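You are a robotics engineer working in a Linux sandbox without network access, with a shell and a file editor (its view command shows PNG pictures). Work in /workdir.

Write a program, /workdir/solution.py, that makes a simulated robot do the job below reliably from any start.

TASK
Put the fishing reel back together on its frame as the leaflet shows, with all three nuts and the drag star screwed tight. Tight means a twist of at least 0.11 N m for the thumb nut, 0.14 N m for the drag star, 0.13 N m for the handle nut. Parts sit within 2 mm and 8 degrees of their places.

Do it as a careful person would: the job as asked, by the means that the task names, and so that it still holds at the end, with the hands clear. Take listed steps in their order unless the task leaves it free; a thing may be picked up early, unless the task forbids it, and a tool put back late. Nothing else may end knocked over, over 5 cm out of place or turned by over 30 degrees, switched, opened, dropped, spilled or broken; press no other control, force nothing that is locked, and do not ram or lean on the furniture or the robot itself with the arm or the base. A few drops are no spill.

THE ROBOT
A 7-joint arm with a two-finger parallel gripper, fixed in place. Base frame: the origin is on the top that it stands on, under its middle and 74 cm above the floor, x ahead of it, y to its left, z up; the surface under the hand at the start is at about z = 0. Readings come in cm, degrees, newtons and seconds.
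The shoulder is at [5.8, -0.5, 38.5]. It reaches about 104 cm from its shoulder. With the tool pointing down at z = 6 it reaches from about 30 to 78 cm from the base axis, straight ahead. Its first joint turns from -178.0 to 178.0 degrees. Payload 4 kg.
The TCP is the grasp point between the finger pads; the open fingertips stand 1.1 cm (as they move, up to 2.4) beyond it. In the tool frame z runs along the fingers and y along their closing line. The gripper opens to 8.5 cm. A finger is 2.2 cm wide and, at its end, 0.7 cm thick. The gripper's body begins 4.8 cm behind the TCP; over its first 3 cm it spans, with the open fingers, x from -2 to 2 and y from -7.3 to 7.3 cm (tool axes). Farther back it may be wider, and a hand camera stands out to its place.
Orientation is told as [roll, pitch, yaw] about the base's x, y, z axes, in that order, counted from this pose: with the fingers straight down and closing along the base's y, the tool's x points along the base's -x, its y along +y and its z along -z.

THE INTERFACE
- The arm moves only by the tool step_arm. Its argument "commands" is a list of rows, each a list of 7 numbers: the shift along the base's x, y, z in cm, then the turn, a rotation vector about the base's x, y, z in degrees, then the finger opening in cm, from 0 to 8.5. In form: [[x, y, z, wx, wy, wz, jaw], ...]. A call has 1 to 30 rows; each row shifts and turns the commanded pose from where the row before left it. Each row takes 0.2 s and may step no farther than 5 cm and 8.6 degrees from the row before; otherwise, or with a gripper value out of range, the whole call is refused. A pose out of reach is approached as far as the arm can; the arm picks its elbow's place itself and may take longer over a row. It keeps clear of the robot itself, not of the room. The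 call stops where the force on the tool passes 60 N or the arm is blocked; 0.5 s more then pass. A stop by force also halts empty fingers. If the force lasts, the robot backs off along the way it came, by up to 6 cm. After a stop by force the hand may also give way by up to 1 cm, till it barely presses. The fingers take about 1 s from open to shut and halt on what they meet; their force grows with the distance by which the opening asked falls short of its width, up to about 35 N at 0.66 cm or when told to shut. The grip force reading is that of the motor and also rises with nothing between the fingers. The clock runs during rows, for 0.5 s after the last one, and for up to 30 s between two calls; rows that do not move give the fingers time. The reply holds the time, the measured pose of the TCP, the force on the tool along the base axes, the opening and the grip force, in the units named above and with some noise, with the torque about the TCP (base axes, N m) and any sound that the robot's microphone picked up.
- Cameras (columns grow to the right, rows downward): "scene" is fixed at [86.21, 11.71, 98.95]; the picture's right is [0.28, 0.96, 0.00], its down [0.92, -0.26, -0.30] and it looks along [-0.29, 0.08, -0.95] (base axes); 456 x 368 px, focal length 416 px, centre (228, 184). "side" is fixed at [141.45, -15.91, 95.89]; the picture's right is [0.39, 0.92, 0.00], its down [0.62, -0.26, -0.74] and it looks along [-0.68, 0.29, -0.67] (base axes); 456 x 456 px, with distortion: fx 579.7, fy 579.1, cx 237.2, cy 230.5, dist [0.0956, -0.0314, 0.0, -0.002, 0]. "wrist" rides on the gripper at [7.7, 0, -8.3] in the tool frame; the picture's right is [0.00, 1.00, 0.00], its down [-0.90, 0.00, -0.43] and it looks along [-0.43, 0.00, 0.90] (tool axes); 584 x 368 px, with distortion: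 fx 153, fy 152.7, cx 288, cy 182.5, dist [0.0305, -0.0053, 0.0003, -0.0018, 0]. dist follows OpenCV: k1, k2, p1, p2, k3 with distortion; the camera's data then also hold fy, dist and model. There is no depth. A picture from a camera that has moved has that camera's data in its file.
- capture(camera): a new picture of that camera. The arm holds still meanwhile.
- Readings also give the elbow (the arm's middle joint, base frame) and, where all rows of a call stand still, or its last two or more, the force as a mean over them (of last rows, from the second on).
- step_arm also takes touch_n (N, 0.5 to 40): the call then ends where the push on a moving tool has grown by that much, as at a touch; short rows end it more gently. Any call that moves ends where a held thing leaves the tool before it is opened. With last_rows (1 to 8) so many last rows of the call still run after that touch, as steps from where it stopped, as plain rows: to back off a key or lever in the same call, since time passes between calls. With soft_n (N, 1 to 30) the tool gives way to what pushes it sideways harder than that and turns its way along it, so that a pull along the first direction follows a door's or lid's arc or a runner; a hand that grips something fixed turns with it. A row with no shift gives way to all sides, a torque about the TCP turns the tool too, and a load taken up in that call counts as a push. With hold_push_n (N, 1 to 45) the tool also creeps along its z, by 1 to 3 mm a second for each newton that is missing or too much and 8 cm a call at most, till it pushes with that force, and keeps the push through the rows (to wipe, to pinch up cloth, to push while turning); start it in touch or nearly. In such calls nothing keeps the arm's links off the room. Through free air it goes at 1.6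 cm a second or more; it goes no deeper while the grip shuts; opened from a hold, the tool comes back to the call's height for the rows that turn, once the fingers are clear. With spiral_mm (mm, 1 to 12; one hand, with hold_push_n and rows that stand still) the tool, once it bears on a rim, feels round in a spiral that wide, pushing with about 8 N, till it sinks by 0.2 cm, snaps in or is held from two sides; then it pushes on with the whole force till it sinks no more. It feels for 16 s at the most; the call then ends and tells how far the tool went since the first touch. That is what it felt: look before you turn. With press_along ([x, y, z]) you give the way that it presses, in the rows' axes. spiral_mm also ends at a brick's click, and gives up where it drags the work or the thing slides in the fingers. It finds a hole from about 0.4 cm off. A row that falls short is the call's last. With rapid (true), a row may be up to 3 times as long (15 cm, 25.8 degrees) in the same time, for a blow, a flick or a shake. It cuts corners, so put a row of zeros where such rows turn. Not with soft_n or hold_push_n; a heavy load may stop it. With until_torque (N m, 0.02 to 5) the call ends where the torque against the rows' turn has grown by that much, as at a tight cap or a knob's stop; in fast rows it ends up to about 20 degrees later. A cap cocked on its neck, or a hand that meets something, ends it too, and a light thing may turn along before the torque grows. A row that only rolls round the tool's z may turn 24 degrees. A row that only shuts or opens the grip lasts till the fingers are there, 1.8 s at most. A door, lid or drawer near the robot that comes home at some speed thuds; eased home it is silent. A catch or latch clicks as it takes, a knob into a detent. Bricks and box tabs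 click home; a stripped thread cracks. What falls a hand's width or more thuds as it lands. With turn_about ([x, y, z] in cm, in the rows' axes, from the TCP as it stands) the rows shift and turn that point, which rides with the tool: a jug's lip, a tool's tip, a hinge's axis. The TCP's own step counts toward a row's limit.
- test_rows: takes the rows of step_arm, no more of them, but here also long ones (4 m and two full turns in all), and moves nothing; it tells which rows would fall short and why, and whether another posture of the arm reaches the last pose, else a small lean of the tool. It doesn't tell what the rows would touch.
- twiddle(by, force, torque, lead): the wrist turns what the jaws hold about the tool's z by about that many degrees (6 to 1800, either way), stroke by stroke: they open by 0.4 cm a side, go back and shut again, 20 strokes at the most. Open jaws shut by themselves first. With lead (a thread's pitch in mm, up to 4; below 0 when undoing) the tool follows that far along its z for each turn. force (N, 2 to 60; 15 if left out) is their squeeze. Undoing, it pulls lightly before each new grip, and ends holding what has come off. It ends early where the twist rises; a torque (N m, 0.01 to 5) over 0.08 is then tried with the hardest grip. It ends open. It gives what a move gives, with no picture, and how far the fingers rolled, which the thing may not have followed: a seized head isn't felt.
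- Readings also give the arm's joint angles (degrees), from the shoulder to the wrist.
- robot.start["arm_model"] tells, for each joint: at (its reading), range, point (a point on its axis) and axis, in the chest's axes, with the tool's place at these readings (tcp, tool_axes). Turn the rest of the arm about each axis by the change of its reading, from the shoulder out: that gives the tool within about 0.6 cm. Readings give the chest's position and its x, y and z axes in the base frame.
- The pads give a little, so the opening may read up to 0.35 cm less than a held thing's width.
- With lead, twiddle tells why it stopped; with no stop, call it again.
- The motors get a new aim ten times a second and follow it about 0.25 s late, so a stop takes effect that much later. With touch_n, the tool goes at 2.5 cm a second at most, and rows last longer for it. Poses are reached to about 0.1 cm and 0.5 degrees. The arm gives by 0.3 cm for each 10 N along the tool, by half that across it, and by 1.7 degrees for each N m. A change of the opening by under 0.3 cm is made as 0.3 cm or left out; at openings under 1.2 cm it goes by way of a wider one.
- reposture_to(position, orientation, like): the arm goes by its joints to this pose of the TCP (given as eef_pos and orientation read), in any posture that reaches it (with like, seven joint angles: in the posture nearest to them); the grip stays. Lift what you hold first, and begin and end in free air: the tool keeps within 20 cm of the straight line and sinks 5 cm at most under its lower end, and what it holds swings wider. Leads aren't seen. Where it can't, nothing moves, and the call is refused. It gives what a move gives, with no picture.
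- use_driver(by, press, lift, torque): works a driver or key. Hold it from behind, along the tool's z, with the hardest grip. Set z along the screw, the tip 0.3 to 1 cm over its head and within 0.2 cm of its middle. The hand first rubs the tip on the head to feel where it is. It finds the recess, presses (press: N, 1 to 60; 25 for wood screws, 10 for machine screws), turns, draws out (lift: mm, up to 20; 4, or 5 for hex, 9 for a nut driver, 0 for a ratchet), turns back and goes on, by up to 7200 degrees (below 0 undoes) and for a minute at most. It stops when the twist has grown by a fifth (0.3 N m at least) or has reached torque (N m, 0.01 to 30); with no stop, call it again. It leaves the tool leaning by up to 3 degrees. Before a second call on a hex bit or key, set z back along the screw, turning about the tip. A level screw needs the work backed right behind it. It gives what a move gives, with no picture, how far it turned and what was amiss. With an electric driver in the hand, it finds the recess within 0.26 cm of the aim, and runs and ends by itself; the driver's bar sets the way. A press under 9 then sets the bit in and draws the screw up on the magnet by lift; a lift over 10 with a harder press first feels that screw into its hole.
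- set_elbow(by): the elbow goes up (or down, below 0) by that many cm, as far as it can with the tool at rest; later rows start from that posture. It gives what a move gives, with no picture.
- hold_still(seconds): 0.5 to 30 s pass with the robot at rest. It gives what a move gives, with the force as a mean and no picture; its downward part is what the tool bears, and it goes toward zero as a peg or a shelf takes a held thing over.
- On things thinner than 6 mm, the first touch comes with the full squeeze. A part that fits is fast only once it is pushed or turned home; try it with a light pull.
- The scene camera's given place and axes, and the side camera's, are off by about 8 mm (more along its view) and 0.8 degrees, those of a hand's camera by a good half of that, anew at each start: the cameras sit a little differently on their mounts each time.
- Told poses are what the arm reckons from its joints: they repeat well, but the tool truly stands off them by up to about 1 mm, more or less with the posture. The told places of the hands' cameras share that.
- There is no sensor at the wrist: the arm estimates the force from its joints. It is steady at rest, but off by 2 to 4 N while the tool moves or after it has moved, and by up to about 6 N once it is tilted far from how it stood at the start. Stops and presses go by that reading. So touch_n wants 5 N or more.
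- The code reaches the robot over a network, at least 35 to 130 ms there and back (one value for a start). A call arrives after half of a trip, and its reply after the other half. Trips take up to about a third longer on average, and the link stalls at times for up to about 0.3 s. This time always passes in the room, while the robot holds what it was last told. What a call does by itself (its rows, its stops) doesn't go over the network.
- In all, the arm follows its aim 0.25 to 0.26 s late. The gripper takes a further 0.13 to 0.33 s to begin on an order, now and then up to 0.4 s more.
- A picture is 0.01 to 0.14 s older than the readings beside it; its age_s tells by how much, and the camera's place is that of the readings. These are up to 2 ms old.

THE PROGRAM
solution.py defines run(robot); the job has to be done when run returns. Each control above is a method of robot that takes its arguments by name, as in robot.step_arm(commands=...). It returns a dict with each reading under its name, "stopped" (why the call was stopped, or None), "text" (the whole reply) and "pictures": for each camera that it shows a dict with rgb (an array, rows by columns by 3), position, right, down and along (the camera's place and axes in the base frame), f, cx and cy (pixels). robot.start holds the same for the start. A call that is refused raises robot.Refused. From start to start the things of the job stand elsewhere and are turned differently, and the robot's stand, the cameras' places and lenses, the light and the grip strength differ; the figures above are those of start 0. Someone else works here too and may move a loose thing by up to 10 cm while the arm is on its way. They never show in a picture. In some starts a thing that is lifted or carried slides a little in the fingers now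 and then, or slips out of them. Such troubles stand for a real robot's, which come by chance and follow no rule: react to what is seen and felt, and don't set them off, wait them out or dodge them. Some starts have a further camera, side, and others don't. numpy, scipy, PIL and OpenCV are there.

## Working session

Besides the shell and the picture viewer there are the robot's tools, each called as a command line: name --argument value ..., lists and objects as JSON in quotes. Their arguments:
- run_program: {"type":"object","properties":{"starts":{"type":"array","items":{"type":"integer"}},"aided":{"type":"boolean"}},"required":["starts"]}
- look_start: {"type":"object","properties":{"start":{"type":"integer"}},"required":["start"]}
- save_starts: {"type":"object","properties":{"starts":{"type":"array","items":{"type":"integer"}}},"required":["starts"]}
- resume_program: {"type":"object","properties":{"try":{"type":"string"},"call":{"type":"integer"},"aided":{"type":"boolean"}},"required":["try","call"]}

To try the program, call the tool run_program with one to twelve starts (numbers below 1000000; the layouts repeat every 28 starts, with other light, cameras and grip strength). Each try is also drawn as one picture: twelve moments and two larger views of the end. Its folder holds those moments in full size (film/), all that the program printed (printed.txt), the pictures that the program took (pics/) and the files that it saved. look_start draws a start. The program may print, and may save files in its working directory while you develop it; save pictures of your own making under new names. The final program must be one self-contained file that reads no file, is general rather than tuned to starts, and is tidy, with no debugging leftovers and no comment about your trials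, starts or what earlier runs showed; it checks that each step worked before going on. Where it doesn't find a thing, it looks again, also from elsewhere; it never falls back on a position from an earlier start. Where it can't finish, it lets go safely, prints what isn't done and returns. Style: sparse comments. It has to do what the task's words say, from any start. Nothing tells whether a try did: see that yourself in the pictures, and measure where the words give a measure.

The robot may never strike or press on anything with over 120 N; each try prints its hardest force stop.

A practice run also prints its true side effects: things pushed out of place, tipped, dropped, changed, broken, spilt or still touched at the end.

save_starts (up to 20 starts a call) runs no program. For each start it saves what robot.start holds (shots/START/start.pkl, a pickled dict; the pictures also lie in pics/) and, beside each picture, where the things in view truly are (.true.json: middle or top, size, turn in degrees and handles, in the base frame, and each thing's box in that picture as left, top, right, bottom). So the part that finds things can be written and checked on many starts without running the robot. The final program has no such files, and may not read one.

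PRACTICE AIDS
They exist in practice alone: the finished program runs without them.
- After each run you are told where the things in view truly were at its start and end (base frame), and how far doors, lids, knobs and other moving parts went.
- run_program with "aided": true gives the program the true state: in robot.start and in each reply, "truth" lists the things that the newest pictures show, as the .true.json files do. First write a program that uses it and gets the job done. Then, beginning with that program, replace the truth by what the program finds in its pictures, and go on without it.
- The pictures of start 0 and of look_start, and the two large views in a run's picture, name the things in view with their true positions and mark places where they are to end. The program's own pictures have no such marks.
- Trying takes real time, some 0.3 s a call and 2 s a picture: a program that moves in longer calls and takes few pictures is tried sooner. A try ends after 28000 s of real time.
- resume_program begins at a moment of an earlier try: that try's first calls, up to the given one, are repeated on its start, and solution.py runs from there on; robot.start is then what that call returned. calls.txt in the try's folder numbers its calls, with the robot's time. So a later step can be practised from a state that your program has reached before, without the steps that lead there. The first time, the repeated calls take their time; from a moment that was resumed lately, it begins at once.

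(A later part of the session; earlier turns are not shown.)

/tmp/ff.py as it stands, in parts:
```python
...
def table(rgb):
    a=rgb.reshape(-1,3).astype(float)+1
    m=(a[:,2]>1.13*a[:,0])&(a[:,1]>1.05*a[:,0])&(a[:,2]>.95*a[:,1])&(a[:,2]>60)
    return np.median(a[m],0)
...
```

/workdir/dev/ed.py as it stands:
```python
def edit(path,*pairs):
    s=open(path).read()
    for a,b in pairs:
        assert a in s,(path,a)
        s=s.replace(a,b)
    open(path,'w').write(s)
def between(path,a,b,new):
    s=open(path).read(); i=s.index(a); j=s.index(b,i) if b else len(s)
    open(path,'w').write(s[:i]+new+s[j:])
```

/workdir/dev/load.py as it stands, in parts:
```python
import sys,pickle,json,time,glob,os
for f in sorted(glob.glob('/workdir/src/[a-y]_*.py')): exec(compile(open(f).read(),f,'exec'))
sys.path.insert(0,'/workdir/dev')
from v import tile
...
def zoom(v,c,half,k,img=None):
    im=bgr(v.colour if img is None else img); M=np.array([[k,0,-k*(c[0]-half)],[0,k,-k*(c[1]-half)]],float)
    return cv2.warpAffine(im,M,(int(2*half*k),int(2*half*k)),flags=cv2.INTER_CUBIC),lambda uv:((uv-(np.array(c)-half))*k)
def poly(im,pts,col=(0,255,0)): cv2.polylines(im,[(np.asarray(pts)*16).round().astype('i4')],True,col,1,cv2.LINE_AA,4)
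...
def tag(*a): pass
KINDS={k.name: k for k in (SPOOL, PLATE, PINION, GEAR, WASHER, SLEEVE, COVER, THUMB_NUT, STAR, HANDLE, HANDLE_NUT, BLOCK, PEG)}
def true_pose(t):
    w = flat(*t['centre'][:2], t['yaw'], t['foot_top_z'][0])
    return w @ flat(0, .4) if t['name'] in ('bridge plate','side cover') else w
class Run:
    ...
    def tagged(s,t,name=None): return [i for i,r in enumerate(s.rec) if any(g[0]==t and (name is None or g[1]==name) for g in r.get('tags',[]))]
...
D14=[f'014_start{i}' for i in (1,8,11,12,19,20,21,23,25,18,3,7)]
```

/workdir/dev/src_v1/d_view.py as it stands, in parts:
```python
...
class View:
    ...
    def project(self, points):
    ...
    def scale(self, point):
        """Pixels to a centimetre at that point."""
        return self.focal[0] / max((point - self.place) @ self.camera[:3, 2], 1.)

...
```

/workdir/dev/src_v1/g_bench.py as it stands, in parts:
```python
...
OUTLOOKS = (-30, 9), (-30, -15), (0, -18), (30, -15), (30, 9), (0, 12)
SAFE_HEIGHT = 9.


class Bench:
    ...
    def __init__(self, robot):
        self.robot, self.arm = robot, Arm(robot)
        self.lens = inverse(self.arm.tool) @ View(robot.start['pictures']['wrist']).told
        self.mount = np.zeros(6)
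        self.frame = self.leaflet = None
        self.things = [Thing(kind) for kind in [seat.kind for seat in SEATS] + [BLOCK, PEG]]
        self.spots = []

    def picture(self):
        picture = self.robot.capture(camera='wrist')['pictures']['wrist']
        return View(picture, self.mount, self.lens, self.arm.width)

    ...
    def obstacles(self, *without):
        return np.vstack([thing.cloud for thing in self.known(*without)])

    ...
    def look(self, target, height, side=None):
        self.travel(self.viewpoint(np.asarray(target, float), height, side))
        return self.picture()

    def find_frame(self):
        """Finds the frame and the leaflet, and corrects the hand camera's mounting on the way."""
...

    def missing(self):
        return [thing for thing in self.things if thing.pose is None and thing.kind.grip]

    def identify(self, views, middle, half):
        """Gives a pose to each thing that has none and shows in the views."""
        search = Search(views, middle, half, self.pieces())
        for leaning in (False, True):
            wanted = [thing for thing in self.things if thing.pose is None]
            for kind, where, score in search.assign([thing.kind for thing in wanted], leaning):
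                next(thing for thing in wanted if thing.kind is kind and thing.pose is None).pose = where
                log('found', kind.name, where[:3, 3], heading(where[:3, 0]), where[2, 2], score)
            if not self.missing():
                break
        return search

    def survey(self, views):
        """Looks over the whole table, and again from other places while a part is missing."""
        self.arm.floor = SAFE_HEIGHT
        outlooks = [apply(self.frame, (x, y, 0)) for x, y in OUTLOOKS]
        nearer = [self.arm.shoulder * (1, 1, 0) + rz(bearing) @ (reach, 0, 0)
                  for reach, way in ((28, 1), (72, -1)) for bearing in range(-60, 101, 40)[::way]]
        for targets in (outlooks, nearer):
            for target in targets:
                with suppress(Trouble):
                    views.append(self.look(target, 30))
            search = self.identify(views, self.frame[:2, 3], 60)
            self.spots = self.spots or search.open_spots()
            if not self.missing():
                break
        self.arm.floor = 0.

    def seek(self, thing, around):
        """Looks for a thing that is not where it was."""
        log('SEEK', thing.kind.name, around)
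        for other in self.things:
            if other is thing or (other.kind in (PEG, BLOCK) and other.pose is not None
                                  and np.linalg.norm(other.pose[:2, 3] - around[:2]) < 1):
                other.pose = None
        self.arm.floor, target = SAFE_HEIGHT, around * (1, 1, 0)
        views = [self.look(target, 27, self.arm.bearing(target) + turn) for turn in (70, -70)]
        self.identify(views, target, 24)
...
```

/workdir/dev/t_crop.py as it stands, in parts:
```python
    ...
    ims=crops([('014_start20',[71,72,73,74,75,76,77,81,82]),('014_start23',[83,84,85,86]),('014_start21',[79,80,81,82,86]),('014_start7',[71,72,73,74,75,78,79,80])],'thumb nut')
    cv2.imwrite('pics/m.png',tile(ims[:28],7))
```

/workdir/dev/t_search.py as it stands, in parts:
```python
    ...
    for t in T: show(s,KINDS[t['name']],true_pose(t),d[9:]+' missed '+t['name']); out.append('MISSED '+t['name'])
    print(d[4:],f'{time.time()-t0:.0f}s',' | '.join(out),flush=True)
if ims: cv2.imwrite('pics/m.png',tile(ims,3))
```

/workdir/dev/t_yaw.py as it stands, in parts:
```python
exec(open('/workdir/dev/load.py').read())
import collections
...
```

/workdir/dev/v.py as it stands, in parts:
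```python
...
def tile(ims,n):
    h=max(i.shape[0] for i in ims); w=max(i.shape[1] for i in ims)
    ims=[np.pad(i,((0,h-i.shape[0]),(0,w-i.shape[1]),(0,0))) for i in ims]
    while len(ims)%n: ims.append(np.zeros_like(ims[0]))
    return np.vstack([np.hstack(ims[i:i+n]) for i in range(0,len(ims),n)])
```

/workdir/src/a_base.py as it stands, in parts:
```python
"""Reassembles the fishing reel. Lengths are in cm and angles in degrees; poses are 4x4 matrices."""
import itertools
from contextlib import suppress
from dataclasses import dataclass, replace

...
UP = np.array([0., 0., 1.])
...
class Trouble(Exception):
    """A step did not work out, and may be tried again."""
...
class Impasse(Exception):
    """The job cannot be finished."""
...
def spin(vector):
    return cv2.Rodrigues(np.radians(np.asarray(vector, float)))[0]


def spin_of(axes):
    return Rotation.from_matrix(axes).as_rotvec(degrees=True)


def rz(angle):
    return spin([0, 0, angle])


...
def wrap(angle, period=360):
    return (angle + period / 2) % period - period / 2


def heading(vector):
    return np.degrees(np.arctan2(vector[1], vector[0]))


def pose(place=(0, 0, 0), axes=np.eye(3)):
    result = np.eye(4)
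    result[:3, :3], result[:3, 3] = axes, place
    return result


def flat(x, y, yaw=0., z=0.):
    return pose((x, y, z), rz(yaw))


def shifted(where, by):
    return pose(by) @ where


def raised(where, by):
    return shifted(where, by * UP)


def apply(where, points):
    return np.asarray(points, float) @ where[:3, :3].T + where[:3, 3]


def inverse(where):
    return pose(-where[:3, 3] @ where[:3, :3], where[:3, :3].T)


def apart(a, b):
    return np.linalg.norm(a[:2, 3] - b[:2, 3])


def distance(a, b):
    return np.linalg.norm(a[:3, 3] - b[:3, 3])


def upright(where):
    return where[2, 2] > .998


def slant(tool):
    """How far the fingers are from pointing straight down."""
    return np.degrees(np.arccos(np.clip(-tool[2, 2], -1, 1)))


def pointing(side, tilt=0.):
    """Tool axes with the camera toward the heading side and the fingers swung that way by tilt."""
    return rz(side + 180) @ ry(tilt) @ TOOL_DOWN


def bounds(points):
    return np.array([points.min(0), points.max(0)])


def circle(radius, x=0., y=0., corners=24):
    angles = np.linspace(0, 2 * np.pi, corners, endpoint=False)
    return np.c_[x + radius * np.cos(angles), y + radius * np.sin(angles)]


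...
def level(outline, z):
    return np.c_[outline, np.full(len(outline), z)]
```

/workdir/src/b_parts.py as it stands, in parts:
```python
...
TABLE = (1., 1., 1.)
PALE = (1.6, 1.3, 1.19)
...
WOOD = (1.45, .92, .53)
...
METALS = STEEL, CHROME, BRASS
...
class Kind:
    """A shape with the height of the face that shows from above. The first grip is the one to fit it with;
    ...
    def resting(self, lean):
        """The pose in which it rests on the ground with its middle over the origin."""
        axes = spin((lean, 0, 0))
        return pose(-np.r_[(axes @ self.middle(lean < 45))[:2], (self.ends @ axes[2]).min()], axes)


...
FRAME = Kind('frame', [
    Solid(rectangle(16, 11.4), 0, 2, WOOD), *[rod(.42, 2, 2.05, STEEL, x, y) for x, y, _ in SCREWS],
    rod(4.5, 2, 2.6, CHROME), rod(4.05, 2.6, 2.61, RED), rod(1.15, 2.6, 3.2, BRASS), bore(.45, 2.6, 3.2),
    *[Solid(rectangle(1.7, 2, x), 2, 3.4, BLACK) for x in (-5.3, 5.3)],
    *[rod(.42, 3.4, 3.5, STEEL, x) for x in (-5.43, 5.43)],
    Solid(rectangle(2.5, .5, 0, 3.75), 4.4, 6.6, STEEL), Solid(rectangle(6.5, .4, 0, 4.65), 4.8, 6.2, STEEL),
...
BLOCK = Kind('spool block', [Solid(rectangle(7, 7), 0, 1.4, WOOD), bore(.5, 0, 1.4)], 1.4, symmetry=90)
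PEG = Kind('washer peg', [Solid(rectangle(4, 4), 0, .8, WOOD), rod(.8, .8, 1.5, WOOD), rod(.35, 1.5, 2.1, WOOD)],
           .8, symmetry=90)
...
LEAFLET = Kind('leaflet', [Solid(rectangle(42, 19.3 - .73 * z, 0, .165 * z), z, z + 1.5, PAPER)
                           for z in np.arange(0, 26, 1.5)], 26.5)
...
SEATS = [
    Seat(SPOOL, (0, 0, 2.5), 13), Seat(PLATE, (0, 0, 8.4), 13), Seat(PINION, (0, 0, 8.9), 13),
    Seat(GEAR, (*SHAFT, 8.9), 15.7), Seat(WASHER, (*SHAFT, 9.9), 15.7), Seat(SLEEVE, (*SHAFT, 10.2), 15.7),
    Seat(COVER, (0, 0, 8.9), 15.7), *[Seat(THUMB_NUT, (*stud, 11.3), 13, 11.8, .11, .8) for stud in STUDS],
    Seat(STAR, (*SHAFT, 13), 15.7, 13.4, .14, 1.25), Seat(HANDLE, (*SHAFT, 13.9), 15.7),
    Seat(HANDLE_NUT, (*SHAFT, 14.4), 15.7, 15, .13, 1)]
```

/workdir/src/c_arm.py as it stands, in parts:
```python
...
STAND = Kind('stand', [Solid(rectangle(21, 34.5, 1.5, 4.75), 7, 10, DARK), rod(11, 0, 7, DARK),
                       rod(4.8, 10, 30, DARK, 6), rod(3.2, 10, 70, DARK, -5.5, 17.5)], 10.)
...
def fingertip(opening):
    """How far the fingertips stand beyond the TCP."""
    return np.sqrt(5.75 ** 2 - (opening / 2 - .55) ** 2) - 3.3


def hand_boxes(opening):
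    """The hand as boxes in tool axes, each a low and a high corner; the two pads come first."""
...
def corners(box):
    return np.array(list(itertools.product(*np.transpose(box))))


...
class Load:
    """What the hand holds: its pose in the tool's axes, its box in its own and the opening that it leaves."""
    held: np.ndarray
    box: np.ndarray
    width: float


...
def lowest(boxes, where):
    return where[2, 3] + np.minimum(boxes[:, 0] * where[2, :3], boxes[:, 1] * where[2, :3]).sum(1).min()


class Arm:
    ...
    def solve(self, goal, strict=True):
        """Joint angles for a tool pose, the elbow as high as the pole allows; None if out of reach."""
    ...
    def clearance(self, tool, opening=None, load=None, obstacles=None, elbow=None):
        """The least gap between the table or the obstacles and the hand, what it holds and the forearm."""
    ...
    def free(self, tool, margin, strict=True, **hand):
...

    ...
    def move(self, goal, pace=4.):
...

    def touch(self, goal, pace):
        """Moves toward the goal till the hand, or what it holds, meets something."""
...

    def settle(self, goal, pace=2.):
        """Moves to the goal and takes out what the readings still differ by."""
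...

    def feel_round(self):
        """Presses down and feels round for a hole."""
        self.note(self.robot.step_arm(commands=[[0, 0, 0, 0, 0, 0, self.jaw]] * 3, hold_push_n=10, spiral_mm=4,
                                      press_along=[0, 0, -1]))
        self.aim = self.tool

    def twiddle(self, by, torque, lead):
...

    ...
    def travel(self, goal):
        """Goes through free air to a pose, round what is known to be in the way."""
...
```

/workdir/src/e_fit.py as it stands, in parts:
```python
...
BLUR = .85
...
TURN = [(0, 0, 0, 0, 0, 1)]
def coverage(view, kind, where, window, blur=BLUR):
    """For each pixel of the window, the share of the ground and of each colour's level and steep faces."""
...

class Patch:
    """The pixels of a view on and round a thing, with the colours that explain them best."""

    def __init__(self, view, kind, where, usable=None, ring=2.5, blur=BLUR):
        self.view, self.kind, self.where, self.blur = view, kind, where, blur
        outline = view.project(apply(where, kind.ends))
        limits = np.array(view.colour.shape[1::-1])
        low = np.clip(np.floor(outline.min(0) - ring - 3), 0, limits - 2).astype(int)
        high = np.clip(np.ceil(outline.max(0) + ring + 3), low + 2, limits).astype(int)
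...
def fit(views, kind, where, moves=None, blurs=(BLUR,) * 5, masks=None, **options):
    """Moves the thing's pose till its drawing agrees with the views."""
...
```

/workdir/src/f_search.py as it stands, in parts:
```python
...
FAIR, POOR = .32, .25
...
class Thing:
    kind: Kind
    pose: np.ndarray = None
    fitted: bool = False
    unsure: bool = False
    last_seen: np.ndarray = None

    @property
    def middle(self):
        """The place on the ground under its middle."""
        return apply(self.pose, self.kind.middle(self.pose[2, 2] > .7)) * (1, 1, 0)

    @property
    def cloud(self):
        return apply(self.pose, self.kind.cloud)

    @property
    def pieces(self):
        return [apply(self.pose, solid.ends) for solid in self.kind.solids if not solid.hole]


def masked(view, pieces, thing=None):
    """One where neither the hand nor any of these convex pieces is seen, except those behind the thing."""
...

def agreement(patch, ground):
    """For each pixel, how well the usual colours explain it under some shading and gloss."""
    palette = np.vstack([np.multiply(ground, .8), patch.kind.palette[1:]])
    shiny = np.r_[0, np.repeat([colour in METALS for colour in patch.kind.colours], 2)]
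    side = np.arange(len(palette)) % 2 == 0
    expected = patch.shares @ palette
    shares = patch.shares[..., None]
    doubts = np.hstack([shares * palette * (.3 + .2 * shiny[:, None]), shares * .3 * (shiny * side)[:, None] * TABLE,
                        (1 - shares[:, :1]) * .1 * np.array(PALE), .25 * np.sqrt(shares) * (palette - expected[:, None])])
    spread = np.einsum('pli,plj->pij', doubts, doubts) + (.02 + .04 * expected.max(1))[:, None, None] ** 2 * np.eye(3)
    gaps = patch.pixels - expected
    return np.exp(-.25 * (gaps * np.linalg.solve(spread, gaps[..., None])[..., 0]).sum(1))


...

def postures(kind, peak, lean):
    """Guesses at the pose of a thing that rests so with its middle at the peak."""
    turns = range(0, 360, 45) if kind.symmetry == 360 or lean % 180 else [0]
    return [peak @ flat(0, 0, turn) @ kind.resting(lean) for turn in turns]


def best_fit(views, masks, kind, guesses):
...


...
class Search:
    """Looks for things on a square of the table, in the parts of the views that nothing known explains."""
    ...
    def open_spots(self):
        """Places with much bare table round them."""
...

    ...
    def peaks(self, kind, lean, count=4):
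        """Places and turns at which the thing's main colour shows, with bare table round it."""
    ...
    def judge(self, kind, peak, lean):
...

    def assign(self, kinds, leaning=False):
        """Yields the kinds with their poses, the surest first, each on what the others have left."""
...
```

```bash
cd /workdir; python - <<'EOF'
import sys; sys.path.insert(0,'dev')
from ed import *
edit('src/a_base.py',('import itertools\n','import itertools\nimport re\n'))
between('src/f_search.py','def agreement','def postures','''def agreement(kind, shares, pixels, ground=TABLE):
    """For each pixel, how well the usual colours explain it under some shading and gloss."""
    palette = np.vstack([np.multiply(ground, .8), kind.palette[1:]])
    shiny = np.r_[0, np.repeat([colour in METALS for colour in kind.colours], 2)]
    steep = np.arange(len(palette)) % 2 == 0
    expected, shares = shares @ palette, shares[..., None]
    doubts = np.hstack([shares * palette * (.3 + .2 * shiny[:, None]), shares * .3 * (shiny * steep)[:, None] * TABLE,
                        (1 - shares[:, :1]) * .1 * np.array(PALE),
                        .25 * np.sqrt(shares) * (palette - expected[:, None])])
    spread = np.einsum('pli,plj->pij', doubts, doubts) + (.02 + .04 * expected.max(1))[:, None, None] ** 2 * np.eye(3)
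    gaps = pixels - expected
    return np.exp(-.25 * (gaps * np.linalg.solve(spread, gaps[..., None])[..., 0]).sum(1))


def rating(views, masks, kind, where):
    """From zero to one, how well the thing, with table or wood round it, explains the views."""
    inside, around, seen = np.array([0, 1e-3]), np.array([1e-3, 1e-3]), 0.
    for view, mask in zip(views, masks):
        patch = Patch(view, kind, where, mask, ring=max(2.5, .5 * view.scale(where[:3, 3])))
        agrees = np.maximum(agreement(kind, patch.shares, patch.pixels),
                            .9 * agreement(kind, patch.shares, patch.pixels, np.multiply(WOOD, .8)))
        agrees = np.stack([agrees, np.ones_like(agrees)])
        inside = inside + agrees @ (patch.weights * (1 - patch.shares[:, 0]))
        around = around + agrees @ (patch.weights * patch.shares[:, 0])
        seen = max(seen, patch.seen)
    return inside[0] / inside[1] * around[0] / around[1] * min(1, seen / .7)


def merged(things, origin):
    """Upright things as one shape in the origin's axes."""
    solids = []
    for thing in things:
        local = inverse(origin) @ thing.pose
        solids += [replace(solid, outline=apply(local, level(solid.outline, 0))[:, :2], bottom=solid.bottom + local[2, 3],
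                           top=solid.top + local[2, 3]) for solid in thing.kind.solids]
    return Kind('reel', solids, 0.)


def likeliest(views, things, options):
    """The one among the options, each a list of further things, that explains the views best."""
    origin, scores = things[0].pose, np.zeros(len(options))
    shapes = [merged(things + option, origin) for option in options]
    cloud = np.vstack([thing.cloud for option in options for thing in option])
    for view in views:
        low, high = np.clip(bounds(view.project(cloud)) + [[-3], [4]], 0, view.colour.shape[1::-1]).astype(int)
        crop = np.s_[low[1]:high[1], low[0]:high[0]]
        if view.clear[crop].any():
            chosen = view.clear[crop] > 0
            scores += [agreement(shape, coverage(view, shape, origin, (low, high - low))[chosen],
                                 view.colour[crop][chosen]).sum() for shape in shapes]
    log('likeliest', scores - scores.max())
    return options[scores.argmax()]


''')
between('src/g_bench.py','    def missing','',"") if False else None
s=open('src/g_bench.py').read(); s=s[:s.index('    def missing')]
s+='''    def missing(self):
        return [thing for thing in self.things if thing.pose is None and thing.kind.grips]

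    def identify(self, views, middle, half, passes=(True,)):
        """Gives a pose to each thing that has none and shows in the views."""
        search = Search(views, middle, half, self.pieces())
        for leaning in passes:
            wanted = [thing for thing in self.things if thing.pose is None]
            for kind, where, score in search.assign([thing.kind for thing in wanted], leaning):
                thing = next(thing for thing in wanted if thing.kind is kind and thing.pose is None)
                thing.pose, thing.unsure = where, leaning
                log('found', kind.name, where[:3, 3], heading(where[:3, 0]), where[2, 2], score)
            if not self.missing():
                break
        return search

    def survey(self, views, passes=(True,)):
        """Looks over the whole table, and again from other places while a part is missing."""
        outlooks = [apply(self.frame, (x, y, 0)) for x, y in OUTLOOKS]
        others = [self.arm.shoulder * (1, 1, 0) + rz(bearing) @ (reach, 0, 0)
                  for reach, way in ((28, 1), (72, -1)) for bearing in range(-60, 101, 40)[::way]]
        for targets in (outlooks, others):
            views += self.overlook([(target, 30) for target in targets])
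            search = self.identify(views, self.frame[:2, 3], 66, passes)
            self.spots = self.spots or search.open_spots()
            if not self.missing():
                break

    def overlook(self, outlooks):
        """Views taken with the hand high over whatever may lie on the table."""
        self.arm.floor, views = SAFE_HEIGHT, []
        for outlook in outlooks:
            with suppress(Trouble):
                views.append(self.look(*outlook))
        self.arm.floor = 0.
        return views

    def lose(self, thing, place):
        """Forgets where the thing is, and the holder that it may have been moved with."""
        thing.pose, thing.last_seen = None, place * (1, 1, 0)
        for other in self.things:
            if other.kind in HOLDERS and other.pose is not None and apart(other.pose, pose(place)) < 1:
                other.pose = None

    def seek(self, thing):
        """Looks for a thing where it was last seen, then everywhere."""
        log('SEEK', thing.kind.name, thing.last_seen)
        views = []
        if thing.last_seen is not None:
            bearing = self.arm.bearing(thing.last_seen)
            views = self.overlook([(thing.last_seen + rz(bearing + turn) @ (7, 0, 0), 27, bearing + turn)
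                                   for turn in (90, 0, -90)])
            self.identify(views, thing.last_seen, 27)
        if thing.pose is None:
            self.survey(views)
        if thing.pose is None:
            raise Impasse(f'the {thing.kind.name} was not found')

    def flanking(self):
        """Views from either side of where the hand is."""
        middle, views = self.arm.aim, []
        for offset in (9, -9):
            tool = middle @ pose((0, offset, 0))
            if self.arm.free(tool, 2):
                self.travel(tool)
                views.append(self.picture())
        return views

    def confirm(self, thing, views, leans=()):
        """Refines the thing's pose from close views, trying these other leans too, and tells whether it is there."""
        holders = [other for other in self.things if other.kind in HOLDERS]
        masks = [masked(view, self.pieces(thing, *holders), thing) for view in views]
        guesses = [[thing.pose]] + [postures(thing.kind, pose(thing.middle), lean) for lean in leans]
        results = [best_fit(views, masks, thing.kind, poses) for poses in guesses]
        score, where = max(results, key=lambda result: result[0] + .02 * upright(result[1]))
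        score = min(score, rating(views[:1], masks, thing.kind, where))
        log('confirm', thing.kind.name, where[:3, 3], 'moved', apart(where, thing.pose), 'up', where[2, 2], 'score', score, [(round(s, 2), round(w[2, 2], 2)) for s, w in results[1:]] or '')
        if score > POOR:
            thing.pose = where
        return score > POOR

    def locate(self, thing):
        """Makes sure of the pose of a thing and of its neighbours from close by; returns the view from above."""
        for _ in range(3):
            if thing.pose is None:
                self.seek(thing)
            expected, view = thing.pose, self.look(thing.middle, 18 + thing.kind.face)
            tag('look', thing.kind.name, thing.pose)
            there = not thing.unsure and self.confirm(thing, [view]) and apart(thing.pose, expected) < .5
            if there or self.confirm(thing, [view] + self.flanking(), (0, *thing.kind.leans)):
                for other in self.things:
                    if other is not thing and other.kind.grips and not other.fitted and other.pose is not None \\
                            and apart(other.pose, thing.pose) < other.kind.radius + 6:
                        self.confirm(other, [view])
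                return view
            self.lose(thing, thing.middle)
        raise Impasse(f'the {thing.kind.name} does not lie as the robot can make out')

    def inspect(self, place):
        """Views of a place on the reel."""
        view = self.look(place, 15)
        return [view] + self.flanking()

    def reel(self, *without):
        return [Thing(FRAME, self.frame)] + [thing for thing in self.things if thing.fitted and thing not in without]
'''
open('src/g_bench.py','w').write(s)
edit('src/g_bench.py',("SAFE_HEIGHT = 9.\n","SAFE_HEIGHT = 9.\nHOLDERS = BLOCK, PEG\n"),("+ [BLOCK, PEG]]","+ list(HOLDERS)]"))
EOF
cat > src/h_job.py <<'EOF'

# ---------------------------------------------------------------- the job

TILTS = 0, -8, 8, -16, 16, -24, 24, -30, 30, -38, 38, -45, 45, -52, 52, -60, 60, -75, 75, -90, 90
STEEPEST = 30       # a part taken with the hand tilted more than this is set down and taken anew
HOVER = 1.2
PLAY = .45


@dataclass
class Grasp:
    """The tool's pose in the part's axes, and whether the part may go to its seat so."""
    hold: np.ndarray
    width: float
    opening: float
    direct: bool


def back(tool, by):
    return tool @ pose((0, 0, -by))


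def crowding(room):
    return 6 * max(0, 1 - room) ** 2


def holds(thing, grip):
    """Poses of the tool in the thing's axes for this grip, each with its cost."""
    flip, tip = spin((180 * grip.under, 0, 0)), fingertip(grip.width)
    tilts, shifts = [tilt for tilt in TILTS if abs(tilt) <= grip.steepest], (0, -.35, .35, -.7, .7)
    for side, tilt in itertools.product(grip.sides, tilts):
        axes = flip @ pointing(side, tilt)
        world = thing.pose[:3, :3] @ axes
        if slant(world) > 61 or abs(world[2, 1]) > .35:
            continue
        for shift in shifts[:5 if 1 < grip.width < 4 else 3]:
            corner = grip.place + flip @ rz(side)[:, 0] * (shift - np.sign(tilt) * max(0, 1.1 - abs(tilt) / 30))
            hold = pose(corner + axes @ (1.1 * np.sign(tilt), 0, -tip), axes)
            tips = corners([(-1.1, -grip.width / 2, tip), (1.1, grip.width / 2, tip)])
            sunk = max(0, -.05 - apply(thing.pose @ hold, tips)[:, 2].min())
            if sunk < .75:
                cost = max(abs(tilt), slant(world)) / 10 + bool(tilt) + 3 * abs(shift) + 3 * sunk
                yield shifted(hold, thing.pose[2, :3] * sunk), cost


def stances(kind, hold):
    """The poses over the origin in which the hand can set down what it holds so, the upright one first."""
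    squared = flat(0, 0, -wrap(heading(hold[:3, 1]), 180))
    options = [kind.resting(0)] + [kind.resting(lean) @ squared @ flat(0, 0, half)
                                   for lean in kind.leans if 80 < lean < 110 for half in (0, 180)]
    boxes = hand_boxes(2.)
    return [rest for rest in options if slant(rest @ hold) < 61 and abs((rest @ hold)[2, 1]) < .1
            and lowest(boxes[2:], rest @ hold) > .3 and lowest(boxes[:2], rest @ hold) > -.45]


class Job(Bench):
    def grasps(self, thing):
        """The ways to take hold of a thing, the best first."""
        kind, options, bearing = thing.kind, [], self.arm.bearing(thing.middle)
        for grip in kind.grips:
            for hold, cost in holds(thing, grip):
                direct = grip is kind.grips[0] and slant(hold) < STEEPEST + 1
                turn = wrap(heading((thing.pose @ hold)[:3, 0]) - bearing)
                cost += abs(turn) / 180 + 5 * (not direct) + 4 * (grip is not kind.grips[0]) + 4 * (slant(hold) > 61)
                options += [(cost + extra, Grasp(hold, grip.width, grip.width + 2 * gap, direct))
                            for gap, extra in ((.55, 0), (.3, 1))]
        others, ranked = self.obstacles(thing), []
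        nearby = others[np.linalg.norm(others - thing.middle, axis=1) < 40]
        for cost, grasp in sorted(options, key=lambda option: option[0]):
            if len(ranked) > 11 and cost > sorted(ranked)[11][0] or ranked and cost > min(ranked)[0] + 3:
                break
            path = [back(thing.pose @ grasp.hold, by) for by in (0, 1.5, 3, 4.5)]
            if all(self.arm.free(tool, .12, opening=grasp.opening, obstacles=nearby) for tool in path[::3]):
                room = min(self.arm.clearance(tool, grasp.opening, obstacles=nearby) for tool in path)
                rests = stances(kind, grasp.hold)
                if room > .12 and rests and self.arm.clearance(path[0], grasp.opening, obstacles=thing.cloud) > .05:
                    ranked.append((cost + crowding(room) + 4 * (not upright(rests[0])), len(ranked), grasp))
        return [grasp for *_, grasp in sorted(ranked)]

    def placing(self, thing, hold, goals, lift, margin):
        """The best of these poses of the thing for the hand that brings it down from that much higher."""
        others, opening, options = self.obstacles(thing), thing.kind.grips[0].width + .8, []
        for goal in goals:
            path = [raised(goal, by) @ hold for by in np.linspace(.3, lift, 4)]
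            if all(self.arm.free(tool, margin, opening=opening, obstacles=others) for tool in path):
                room = min(self.arm.clearance(tool, opening, obstacles=others) for tool in path)
                roll = self.arm.solve(path[0])[6]
                options.append((crowding(room) + abs(roll - self.arm.joints[6]) / 900 + (abs(roll) > 165), goal))
        return min(options, key=lambda option: option[0])[1] if options else None

    def seating(self, thing, seat, hold, margin):
        """The pose in which the thing comes to rest on its seat, turned so as to suit the hand."""
        yaws = range(0, 360, seat.kind.symmetry if seat.kind.symmetry > 90 else 15)
        goals = [self.frame @ flat(*seat.place[:2], yaw, seat.rest) for yaw in yaws]
        return self.placing(thing, hold, goals, seat.entry + HOVER - seat.rest, margin)

    def sighting(self, thing, held, moves=None):
        """The pose in the tool's axes at which a picture shows the thing in the hand."""
        view = self.picture()
        tag('hand', thing.kind.name, self.arm.tool @ held)
        where = fit([view], thing.kind, self.arm.tool @ held, moves, (1.5, 1.2, 1) + (BLUR,) * 4)
        return inverse(self.arm.tool) @ where

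    def close_on(self, thing, grasp):
        """Comes in from behind the grasp and grips the thing."""
        tool = thing.pose @ grasp.hold
        self.arm.settle(back(tool, 4))
        self.arm.touch(tool, 1.)
        if distance(self.arm.tool, tool) > .35 or abs(self.arm.grip(0) - grasp.width) > .45:
            self.arm.grip(grasp.opening)
            self.arm.move(back(self.arm.aim, 4), 1.)
            raise Trouble(f'the grip missed the {thing.kind.name}')
        held = inverse(self.arm.tool) @ thing.pose
        seen = self.sighting(thing, held)
        log('gripped', thing.kind.name, self.arm.width, displacement(thing.kind, held, seen))
        pushed = displacement(thing.kind, held, seen) > .3
        self.arm.load = Load(seen if pushed else held, seen, bounds(thing.kind.cloud), self.arm.width)
        thing.pose = None

    def take(self, thing, seat):
        """Picks the thing up, and tells whether it can go to its seat as it is held."""
        above = self.locate(thing)
        grasps = self.grasps(thing)
        if not grasps:
            raise Trouble(f'there is no way to take hold of the {thing.kind.name}')
        grasp = next((g for g in grasps if g.direct and self.seating(thing, seat, g.hold, .1) is not None), None)
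        direct, grasp = grasp is not None, grasp or grasps[0]
        log('grasp', thing.kind.name, 'direct', direct, 'tilt', slant(grasp.hold), slant(thing.pose @ grasp.hold), 'opening', grasp.opening, 'of', len(grasps), 'r', self.arm.reach(thing.middle))
        self.arm.grip(grasp.opening)
        self.travel(back(thing.pose @ grasp.hold, 4.5))
        expected, view = thing.pose, self.picture()
        tag('pre', thing.kind.name, thing.pose)
        if not self.confirm(thing, [view, above]) or apart(thing.pose, expected) > .3:
            raise Trouble(f'the {thing.kind.name} has moved')
        self.close_on(thing, grasp)
        self.arm.move(raised(self.arm.aim, 1.2), .6)
        return direct

    def release(self, thing, where, opening):
        self.arm.load, thing.pose = None, where
        self.arm.grip(opening)
        self.arm.move(raised(self.arm.aim, 1.), 1.)

    def above(self, goal):
        """How far the thing in the hand is above this pose."""
        return (self.arm.tool @ self.arm.load.held)[2, 3] - goal[2, 3]

    def lower(self, goal):
        self.arm.touch(raised(self.arm.aim, -self.above(goal) - .4), .4)

    def set_down(self, thing):
        """Stands the thing, or else lays it, on a free spot of the table that the hand reaches well."""
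        hold, here, others = inverse(self.arm.load.held), self.arm.tool[:3, 3], self.obstacles()
        spots = [spot for spot in self.spots if -50 < self.arm.bearing(spot) < 70
                 and np.linalg.norm((others - spot)[:, :2], axis=1).min() > thing.kind.radius + 4]
        spots.sort(key=lambda spot: np.linalg.norm(spot - here) + 3 * max(0, abs(self.arm.reach(spot) - 48) - 8))
        for rest, spot in itertools.product(stances(thing.kind, hold), spots[:40:2]):
            goal = self.placing(thing, hold, [flat(*spot[:2], yaw) @ rest for yaw in range(0, 360, 15)], 2.5, .05)
            if goal is not None:
                log('STAGE', thing.kind.name, spot, goal[2, 2])
                self.travel(raised(goal, 2.5) @ hold)
                self.lower(goal)
                thing.unsure = True
                return self.release(thing, goal, self.arm.width + 1.1)
        raise Impasse(f'there is no free spot on the table for the {thing.kind.name}')

    def slide(self, thing):
        """How far the thing has slid in the fingers since it was taken, and how much of that is upward."""
        load, tool = self.arm.load, self.arm.tool
        moves = [(*UP, 0, 0, 0), (*tool[:3, 1], 0, 0, 0)] + TURN * bool(thing.kind.symmetry)
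        seen = self.sighting(thing, load.seen, moves)
        log('slide', thing.kind.name, displacement(thing.kind, seen, load.seen), tool[2, :3] @ (seen - load.seen)[:3, 3])
        return displacement(thing.kind, seen, load.seen), tool[2, :3] @ (seen - load.seen)[:3, 3]

    def push_home(self, thing, goal):
        """Lowers the thing to its place, feeling for the hole where it catches, and lets go of it there."""
        start, play = self.arm.aim, PLAY + max(0, -thing.kind.grips[0].place[2])
        self.lower(goal)
        log('foot', thing.kind.name, self.above(goal))
        for width in (4, 4, 7):
            if self.above(goal) > play:
                self.arm.feel_round(width)
                self.lower(goal)
                log('SPIRAL', thing.kind.name, self.above(goal))
        if self.above(goal) > play or self.slide(thing)[1] > .7:
            self.arm.move(raised(self.arm.aim, start[2, 3] - self.arm.aim[2, 3]), 1.)
            raise Trouble(f'the {thing.kind.name} did not go on')
        self.release(thing, goal, self.arm.width + .85)

    def insert(self, thing, seat):
        """Brings the thing in the hand to where it rests on its seat."""
        load = self.arm.load
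        goal = self.seating(thing, seat, inverse(load.held), -.15)
        if goal is None:
            raise Trouble(f'the hand cannot bring the {thing.kind.name} to its seat')
        hover = raised(goal, seat.entry + HOVER - seat.rest) @ inverse(load.held)
        try:
            self.travel(hover)
            moved, risen = self.slide(thing)
            if moved > PLAY and not thing.retaken:
                thing.retaken = True
                raise Trouble(f'the {thing.kind.name} slid in the fingers')
            if risen < -.15:
                load.held = shifted(load.held, self.arm.tool[2, :3] * risen)
            self.arm.settle(hover)
            self.push_home(thing, goal)
        except Slip:
            if apart(self.arm.tool, hover) > 4 or not self.catch(thing, seat, goal, load):
                raise
        thing.fitted = True

    def catch(self, thing, seat, goal, load):
        """Tells whether a part that fell over its seat went onto it, and pushes it home if it hangs on the way."""
        here, grasp = self.arm.tool[:3, 3], Grasp(inverse(load.held), load.width, load.width + 1.1, True)
        self.arm.grip(grasp.opening)
        options = [[Thing(thing.kind, raised(goal, by))] for by in np.arange(0, seat.entry - seat.rest + .3, .5)]
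        found = likeliest(self.inspect(goal[:3, 3]), self.reel(), [[]] + options)
        thing.pose, thing.last_seen = found[0].pose if found else None, here
        if found and distance(thing.pose, goal) > .1:
            self.travel(back(thing.pose @ grasp.hold, 4.5))
            self.close_on(thing, grasp)
            self.push_home(thing, goal)
        return bool(found)

    def tighten(self, thing, seat):
        """Screws a nut down from where it rests till the twist rises."""
        grip, depth = thing.kind.grips[0], seat.rest - seat.place[2]
        place = thing.pose[:3, 3] + UP * (.55 * (thing.kind.face - .6) + fingertip(grip.width))
        tools = [pose(place, thing.pose[:3, :3] @ pointing(side)) for side in grip.sides]
        tools = [tool for tool in tools if (joints := self.arm.solve(tool)) is not None and abs(joints[6]) < 160]
        tool = min(tools, key=lambda tool: np.linalg.norm(spin_of(tool[:3, :3] @ self.arm.tool[:3, :3].T)))
        self.arm.grip(grip.width + 1)
        self.arm.move(raised(self.arm.aim, 3))
        self.travel(raised(tool, 4.5))
        self.arm.settle(raised(tool, 2.5))
        self.arm.touch(tool, 1.)
        turned, needed = 0., 3600 * depth / seat.lead
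        for _ in range(8):
            self.arm.settle(pose(place - UP * depth * min(1, turned / needed), pointing(heading(self.arm.tool[:3, 0]))))
            reply = self.arm.twiddle(720, 1.6 * seat.tight, seat.lead)
            turned, stop = turned + reply['fingers rolled'], reply['stopped'] or ''
            slipping = re.search(r'about ([\d.]+) N m', stop)
            twist = float(slipping[1]) if slipping else 1.6 * seat.tight * ('torque asked' in stop)
            log('twiddled', seat.kind.name, self.arm.tool[2, 3] - place[2], turned, stop)
            if twist > 1.1 * seat.tight and turned > .7 * needed:
                thing.pose = raised(thing.pose, -depth)
                return self.arm.move(raised(self.arm.aim, 4), 1.)
        raise Impasse(f'the {thing.kind.name} did not screw tight')

    def complete(self, seat):
        """Fits one part, starting over when a step fails."""
        thing = next(thing for thing in self.things if thing.kind is seat.kind and not thing.fitted)
        reason = f'the {thing.kind.name} could not be held so as to fit it'
        for _ in range(12):
            try:
                if self.arm.load:
                    self.set_down(thing)
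                if self.take(thing, seat):
                    self.insert(thing, seat)
                    return self.tighten(thing, seat) if seat.tight else None
            except Slip:
                log('SLIP', thing.kind.name, self.arm.tool[:3, 3])
                self.lose(thing, self.arm.tool[:3, 3])
            except Trouble as trouble:
                log('TROUBLE', trouble)
                if thing.fitted:
                    raise
                thing.unsure, reason = True, trouble
        raise Impasse(reason)


def run(robot):
    job = Job(robot)
    job.survey(job.find_frame(), (False, True))
    for seat in SEATS:
        job.complete(seat)
EOF
python - <<'EOF'
import sys; sys.path.insert(0,'/workdir/dev')
from ed import *
import os; os.chdir('/workdir')
edit('src/c_arm.py',
('''    """What the hand holds: its pose in the tool's axes, its box in its own and the opening that it leaves."""
    held: np.ndarray
''','''    """What the hand holds: its pose in the tool's axes as reckoned and as first seen, its box and its width."""
    held: np.ndarray
    seen: np.ndarray
'''),
('def feel_round(self):','def feel_round(self, width):'),('spiral_mm=4','spiral_mm=width'))
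edit('src/f_search.py',('    unsure: bool = False\n','    unsure: bool = False\n    retaken: bool = False\n'))
edit('src/e_fit.py',('''class Patch:''','''def displacement(kind, a, b):
    """How far the points of a thing are apart at most between two of its poses."""
    return np.linalg.norm(apply(a, kind.ends) - apply(b, kind.ends), axis=1).max()


class Patch:'''))
EOF
cat > dev/t_fallen.py <<'EOF'
exec(open('/workdir/dev/load.py').read())
log=lambda *a:None
ims=[]
for d in sys.argv[1:] or D14:
    r=Run(d); out=[]; t0=time.time()
    for i in r.tagged('lying'):
        g=r.rec[i]['tags'][0]; k=KINDS[g[1]]; views=[r.view(j) for j in (i-2,i-1,i)]
        T=[]
        for v in views[::-1]:
            for t in v.truth:
                if not any(u['name']==t['name'] and np.linalg.norm(np.subtract(u['centre'],t['centre']))<3 for u in T): T.append(t)
        ts=[t for t in T if t['name']==k.name]
        if not ts: continue
        t=min(ts,key=lambda t:np.linalg.norm(np.array(t['centre'][:2])-g[2][:2,3]))
        if t['centre'][2]<0 or (t['tilt']==0 and not k.leans): continue
        pieces=Thing(FRAME,r.x['frame']).pieces+Thing(STAND,np.eye(4)).pieces+Thing(LEAFLET,r.x['leaflet']).pieces
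        for u in T:
            if u is not t and u['name'] in KINDS: pieces+=Thing(KINDS[u['name']],true_pose(u)).pieces if u['tilt'] in(0,180) else [level(circle(KINDS[u['name']].radius+.5,*u['centre'][:2]),1)]
        s=Search(views,g[2][:2,3],27,pieces)
        opts=[(lean,*s.judge(k,p,lean)) for lean in (0,)+k.leans for p in s.peaks(k,lean)]
        best={}
        for lean,sc,w in opts:
            e=np.linalg.norm(Thing(k,w).middle[:2]-t['centre'][:2]); key=lean if e<2.5 else 'X'; best[key]=max(best.get(key,0),round(float(sc),2))
        win=max(best,key=best.get) if best else None
        ok=win not in(None,'X') and best[win]>FAIR and abs(win-(t['tilt'] if k.leans[-1:]==(180,) else t['tilt']%180))<8
        if not ok or t['tilt']%180: out.append(f"{'' if ok else 'BAD '}{k.name.split()[-1]} {t['tilt']} {best}")
        if opts and (not ok or t['tilt']%180):
            _,sc,w=max(opts,key=lambda o:o[1]); v=views[-1]; P=np.array(t['centre']); c=v.project(P); half=max(16,k.radius*v.scale(P)*1.6)
            im,f=zoom(v,c,half,75/half)
            for so in k.solids: poly(im,cv2.convexHull(f(v.project(apply(w,so.ends))).astype('f4'))[:,0])
            im=im[:149,:149].copy(); cv2.putText(im,f"{d[9:]} {t['tilt']} {sc:.2f}",(2,12),0,.45,(0,255,255)); ims.append(im)
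    print(d[9:],f'{time.time()-t0:.0f}s',' | '.join(out),flush=True)
cv2.imwrite('pics/m.png',tile(ims,8))
EOF
rm -f pics/m.png; python dev/t_fallen.py
```

```text
1 33s pinion 90 {0: 0.36, 90: 0.59} | BAD nut 0 {0: 0.76, 48: 0.78, 90: 0.71, 180: 0.76}
8 37s BAD nut 0 {0: 0.79, 48: 0.82, 90: 0.73, 180: 0.79} | nut 90 {0: 0.69, 48: 0.67, 90: 0.79, 180: 0.69} | BAD nut 0 {0: 0.6, 90: 0.62, 140: 0.54, 180: 0.57}
11 23s sleeve 105 {0: 0.37, 107: 0.47, 'X': 0.17} | nut 90 {0: 0.59, 'X': 0.2, 48: 0.6, 90: 0.65, 180: 0.6}
12 23s 
19 14s pinion 90 {0: 0.36, 90: 0.65}
20 30s nut 90 {0: 0.75, 48: 0.72, 90: 0.86, 180: 0.75} | nut 135 {0: 0.4, 90: 0.41, 140: 0.5, 180: 0.39}
21 41s nut 90 {0: 0.65, 48: 0.64, 90: 0.73, 180: 0.64}
23 49s BAD cover 180 {0: 0.23, 'X': 0.22} | BAD nut 53 {0: 0.53, 'X': 0.11, 48: 0.55, 90: 0.62, 180: 0.54} | BAD nut 0 {0: 0.5, 90: 0.51, 140: 0.44, 180: 0.5}
25 23s pinion 90 {0: 0.39, 90: 0.66} | nut 90 {0: 0.55, 90: 0.7, 140: 0.55, 180: 0.5}
18 14s 
3 9s 
7 36s BAD plate 135 {0: 0.55, 'X': 0.25} | nut 90 {0: 0.7, 'X': 0.2, 48: 0.7, 90: 0.79, 180: 0.7} | nut 90 {0: 0.64, 'X': 0.22, 48: 0.63, 90: 0.71, 180: 0.62} | BAD star 35 {0: 0.62, 'X': 0.1} | nut 90 {0: 0.52, 90: 0.66, 140: 0.58, 180: 0.51}
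```

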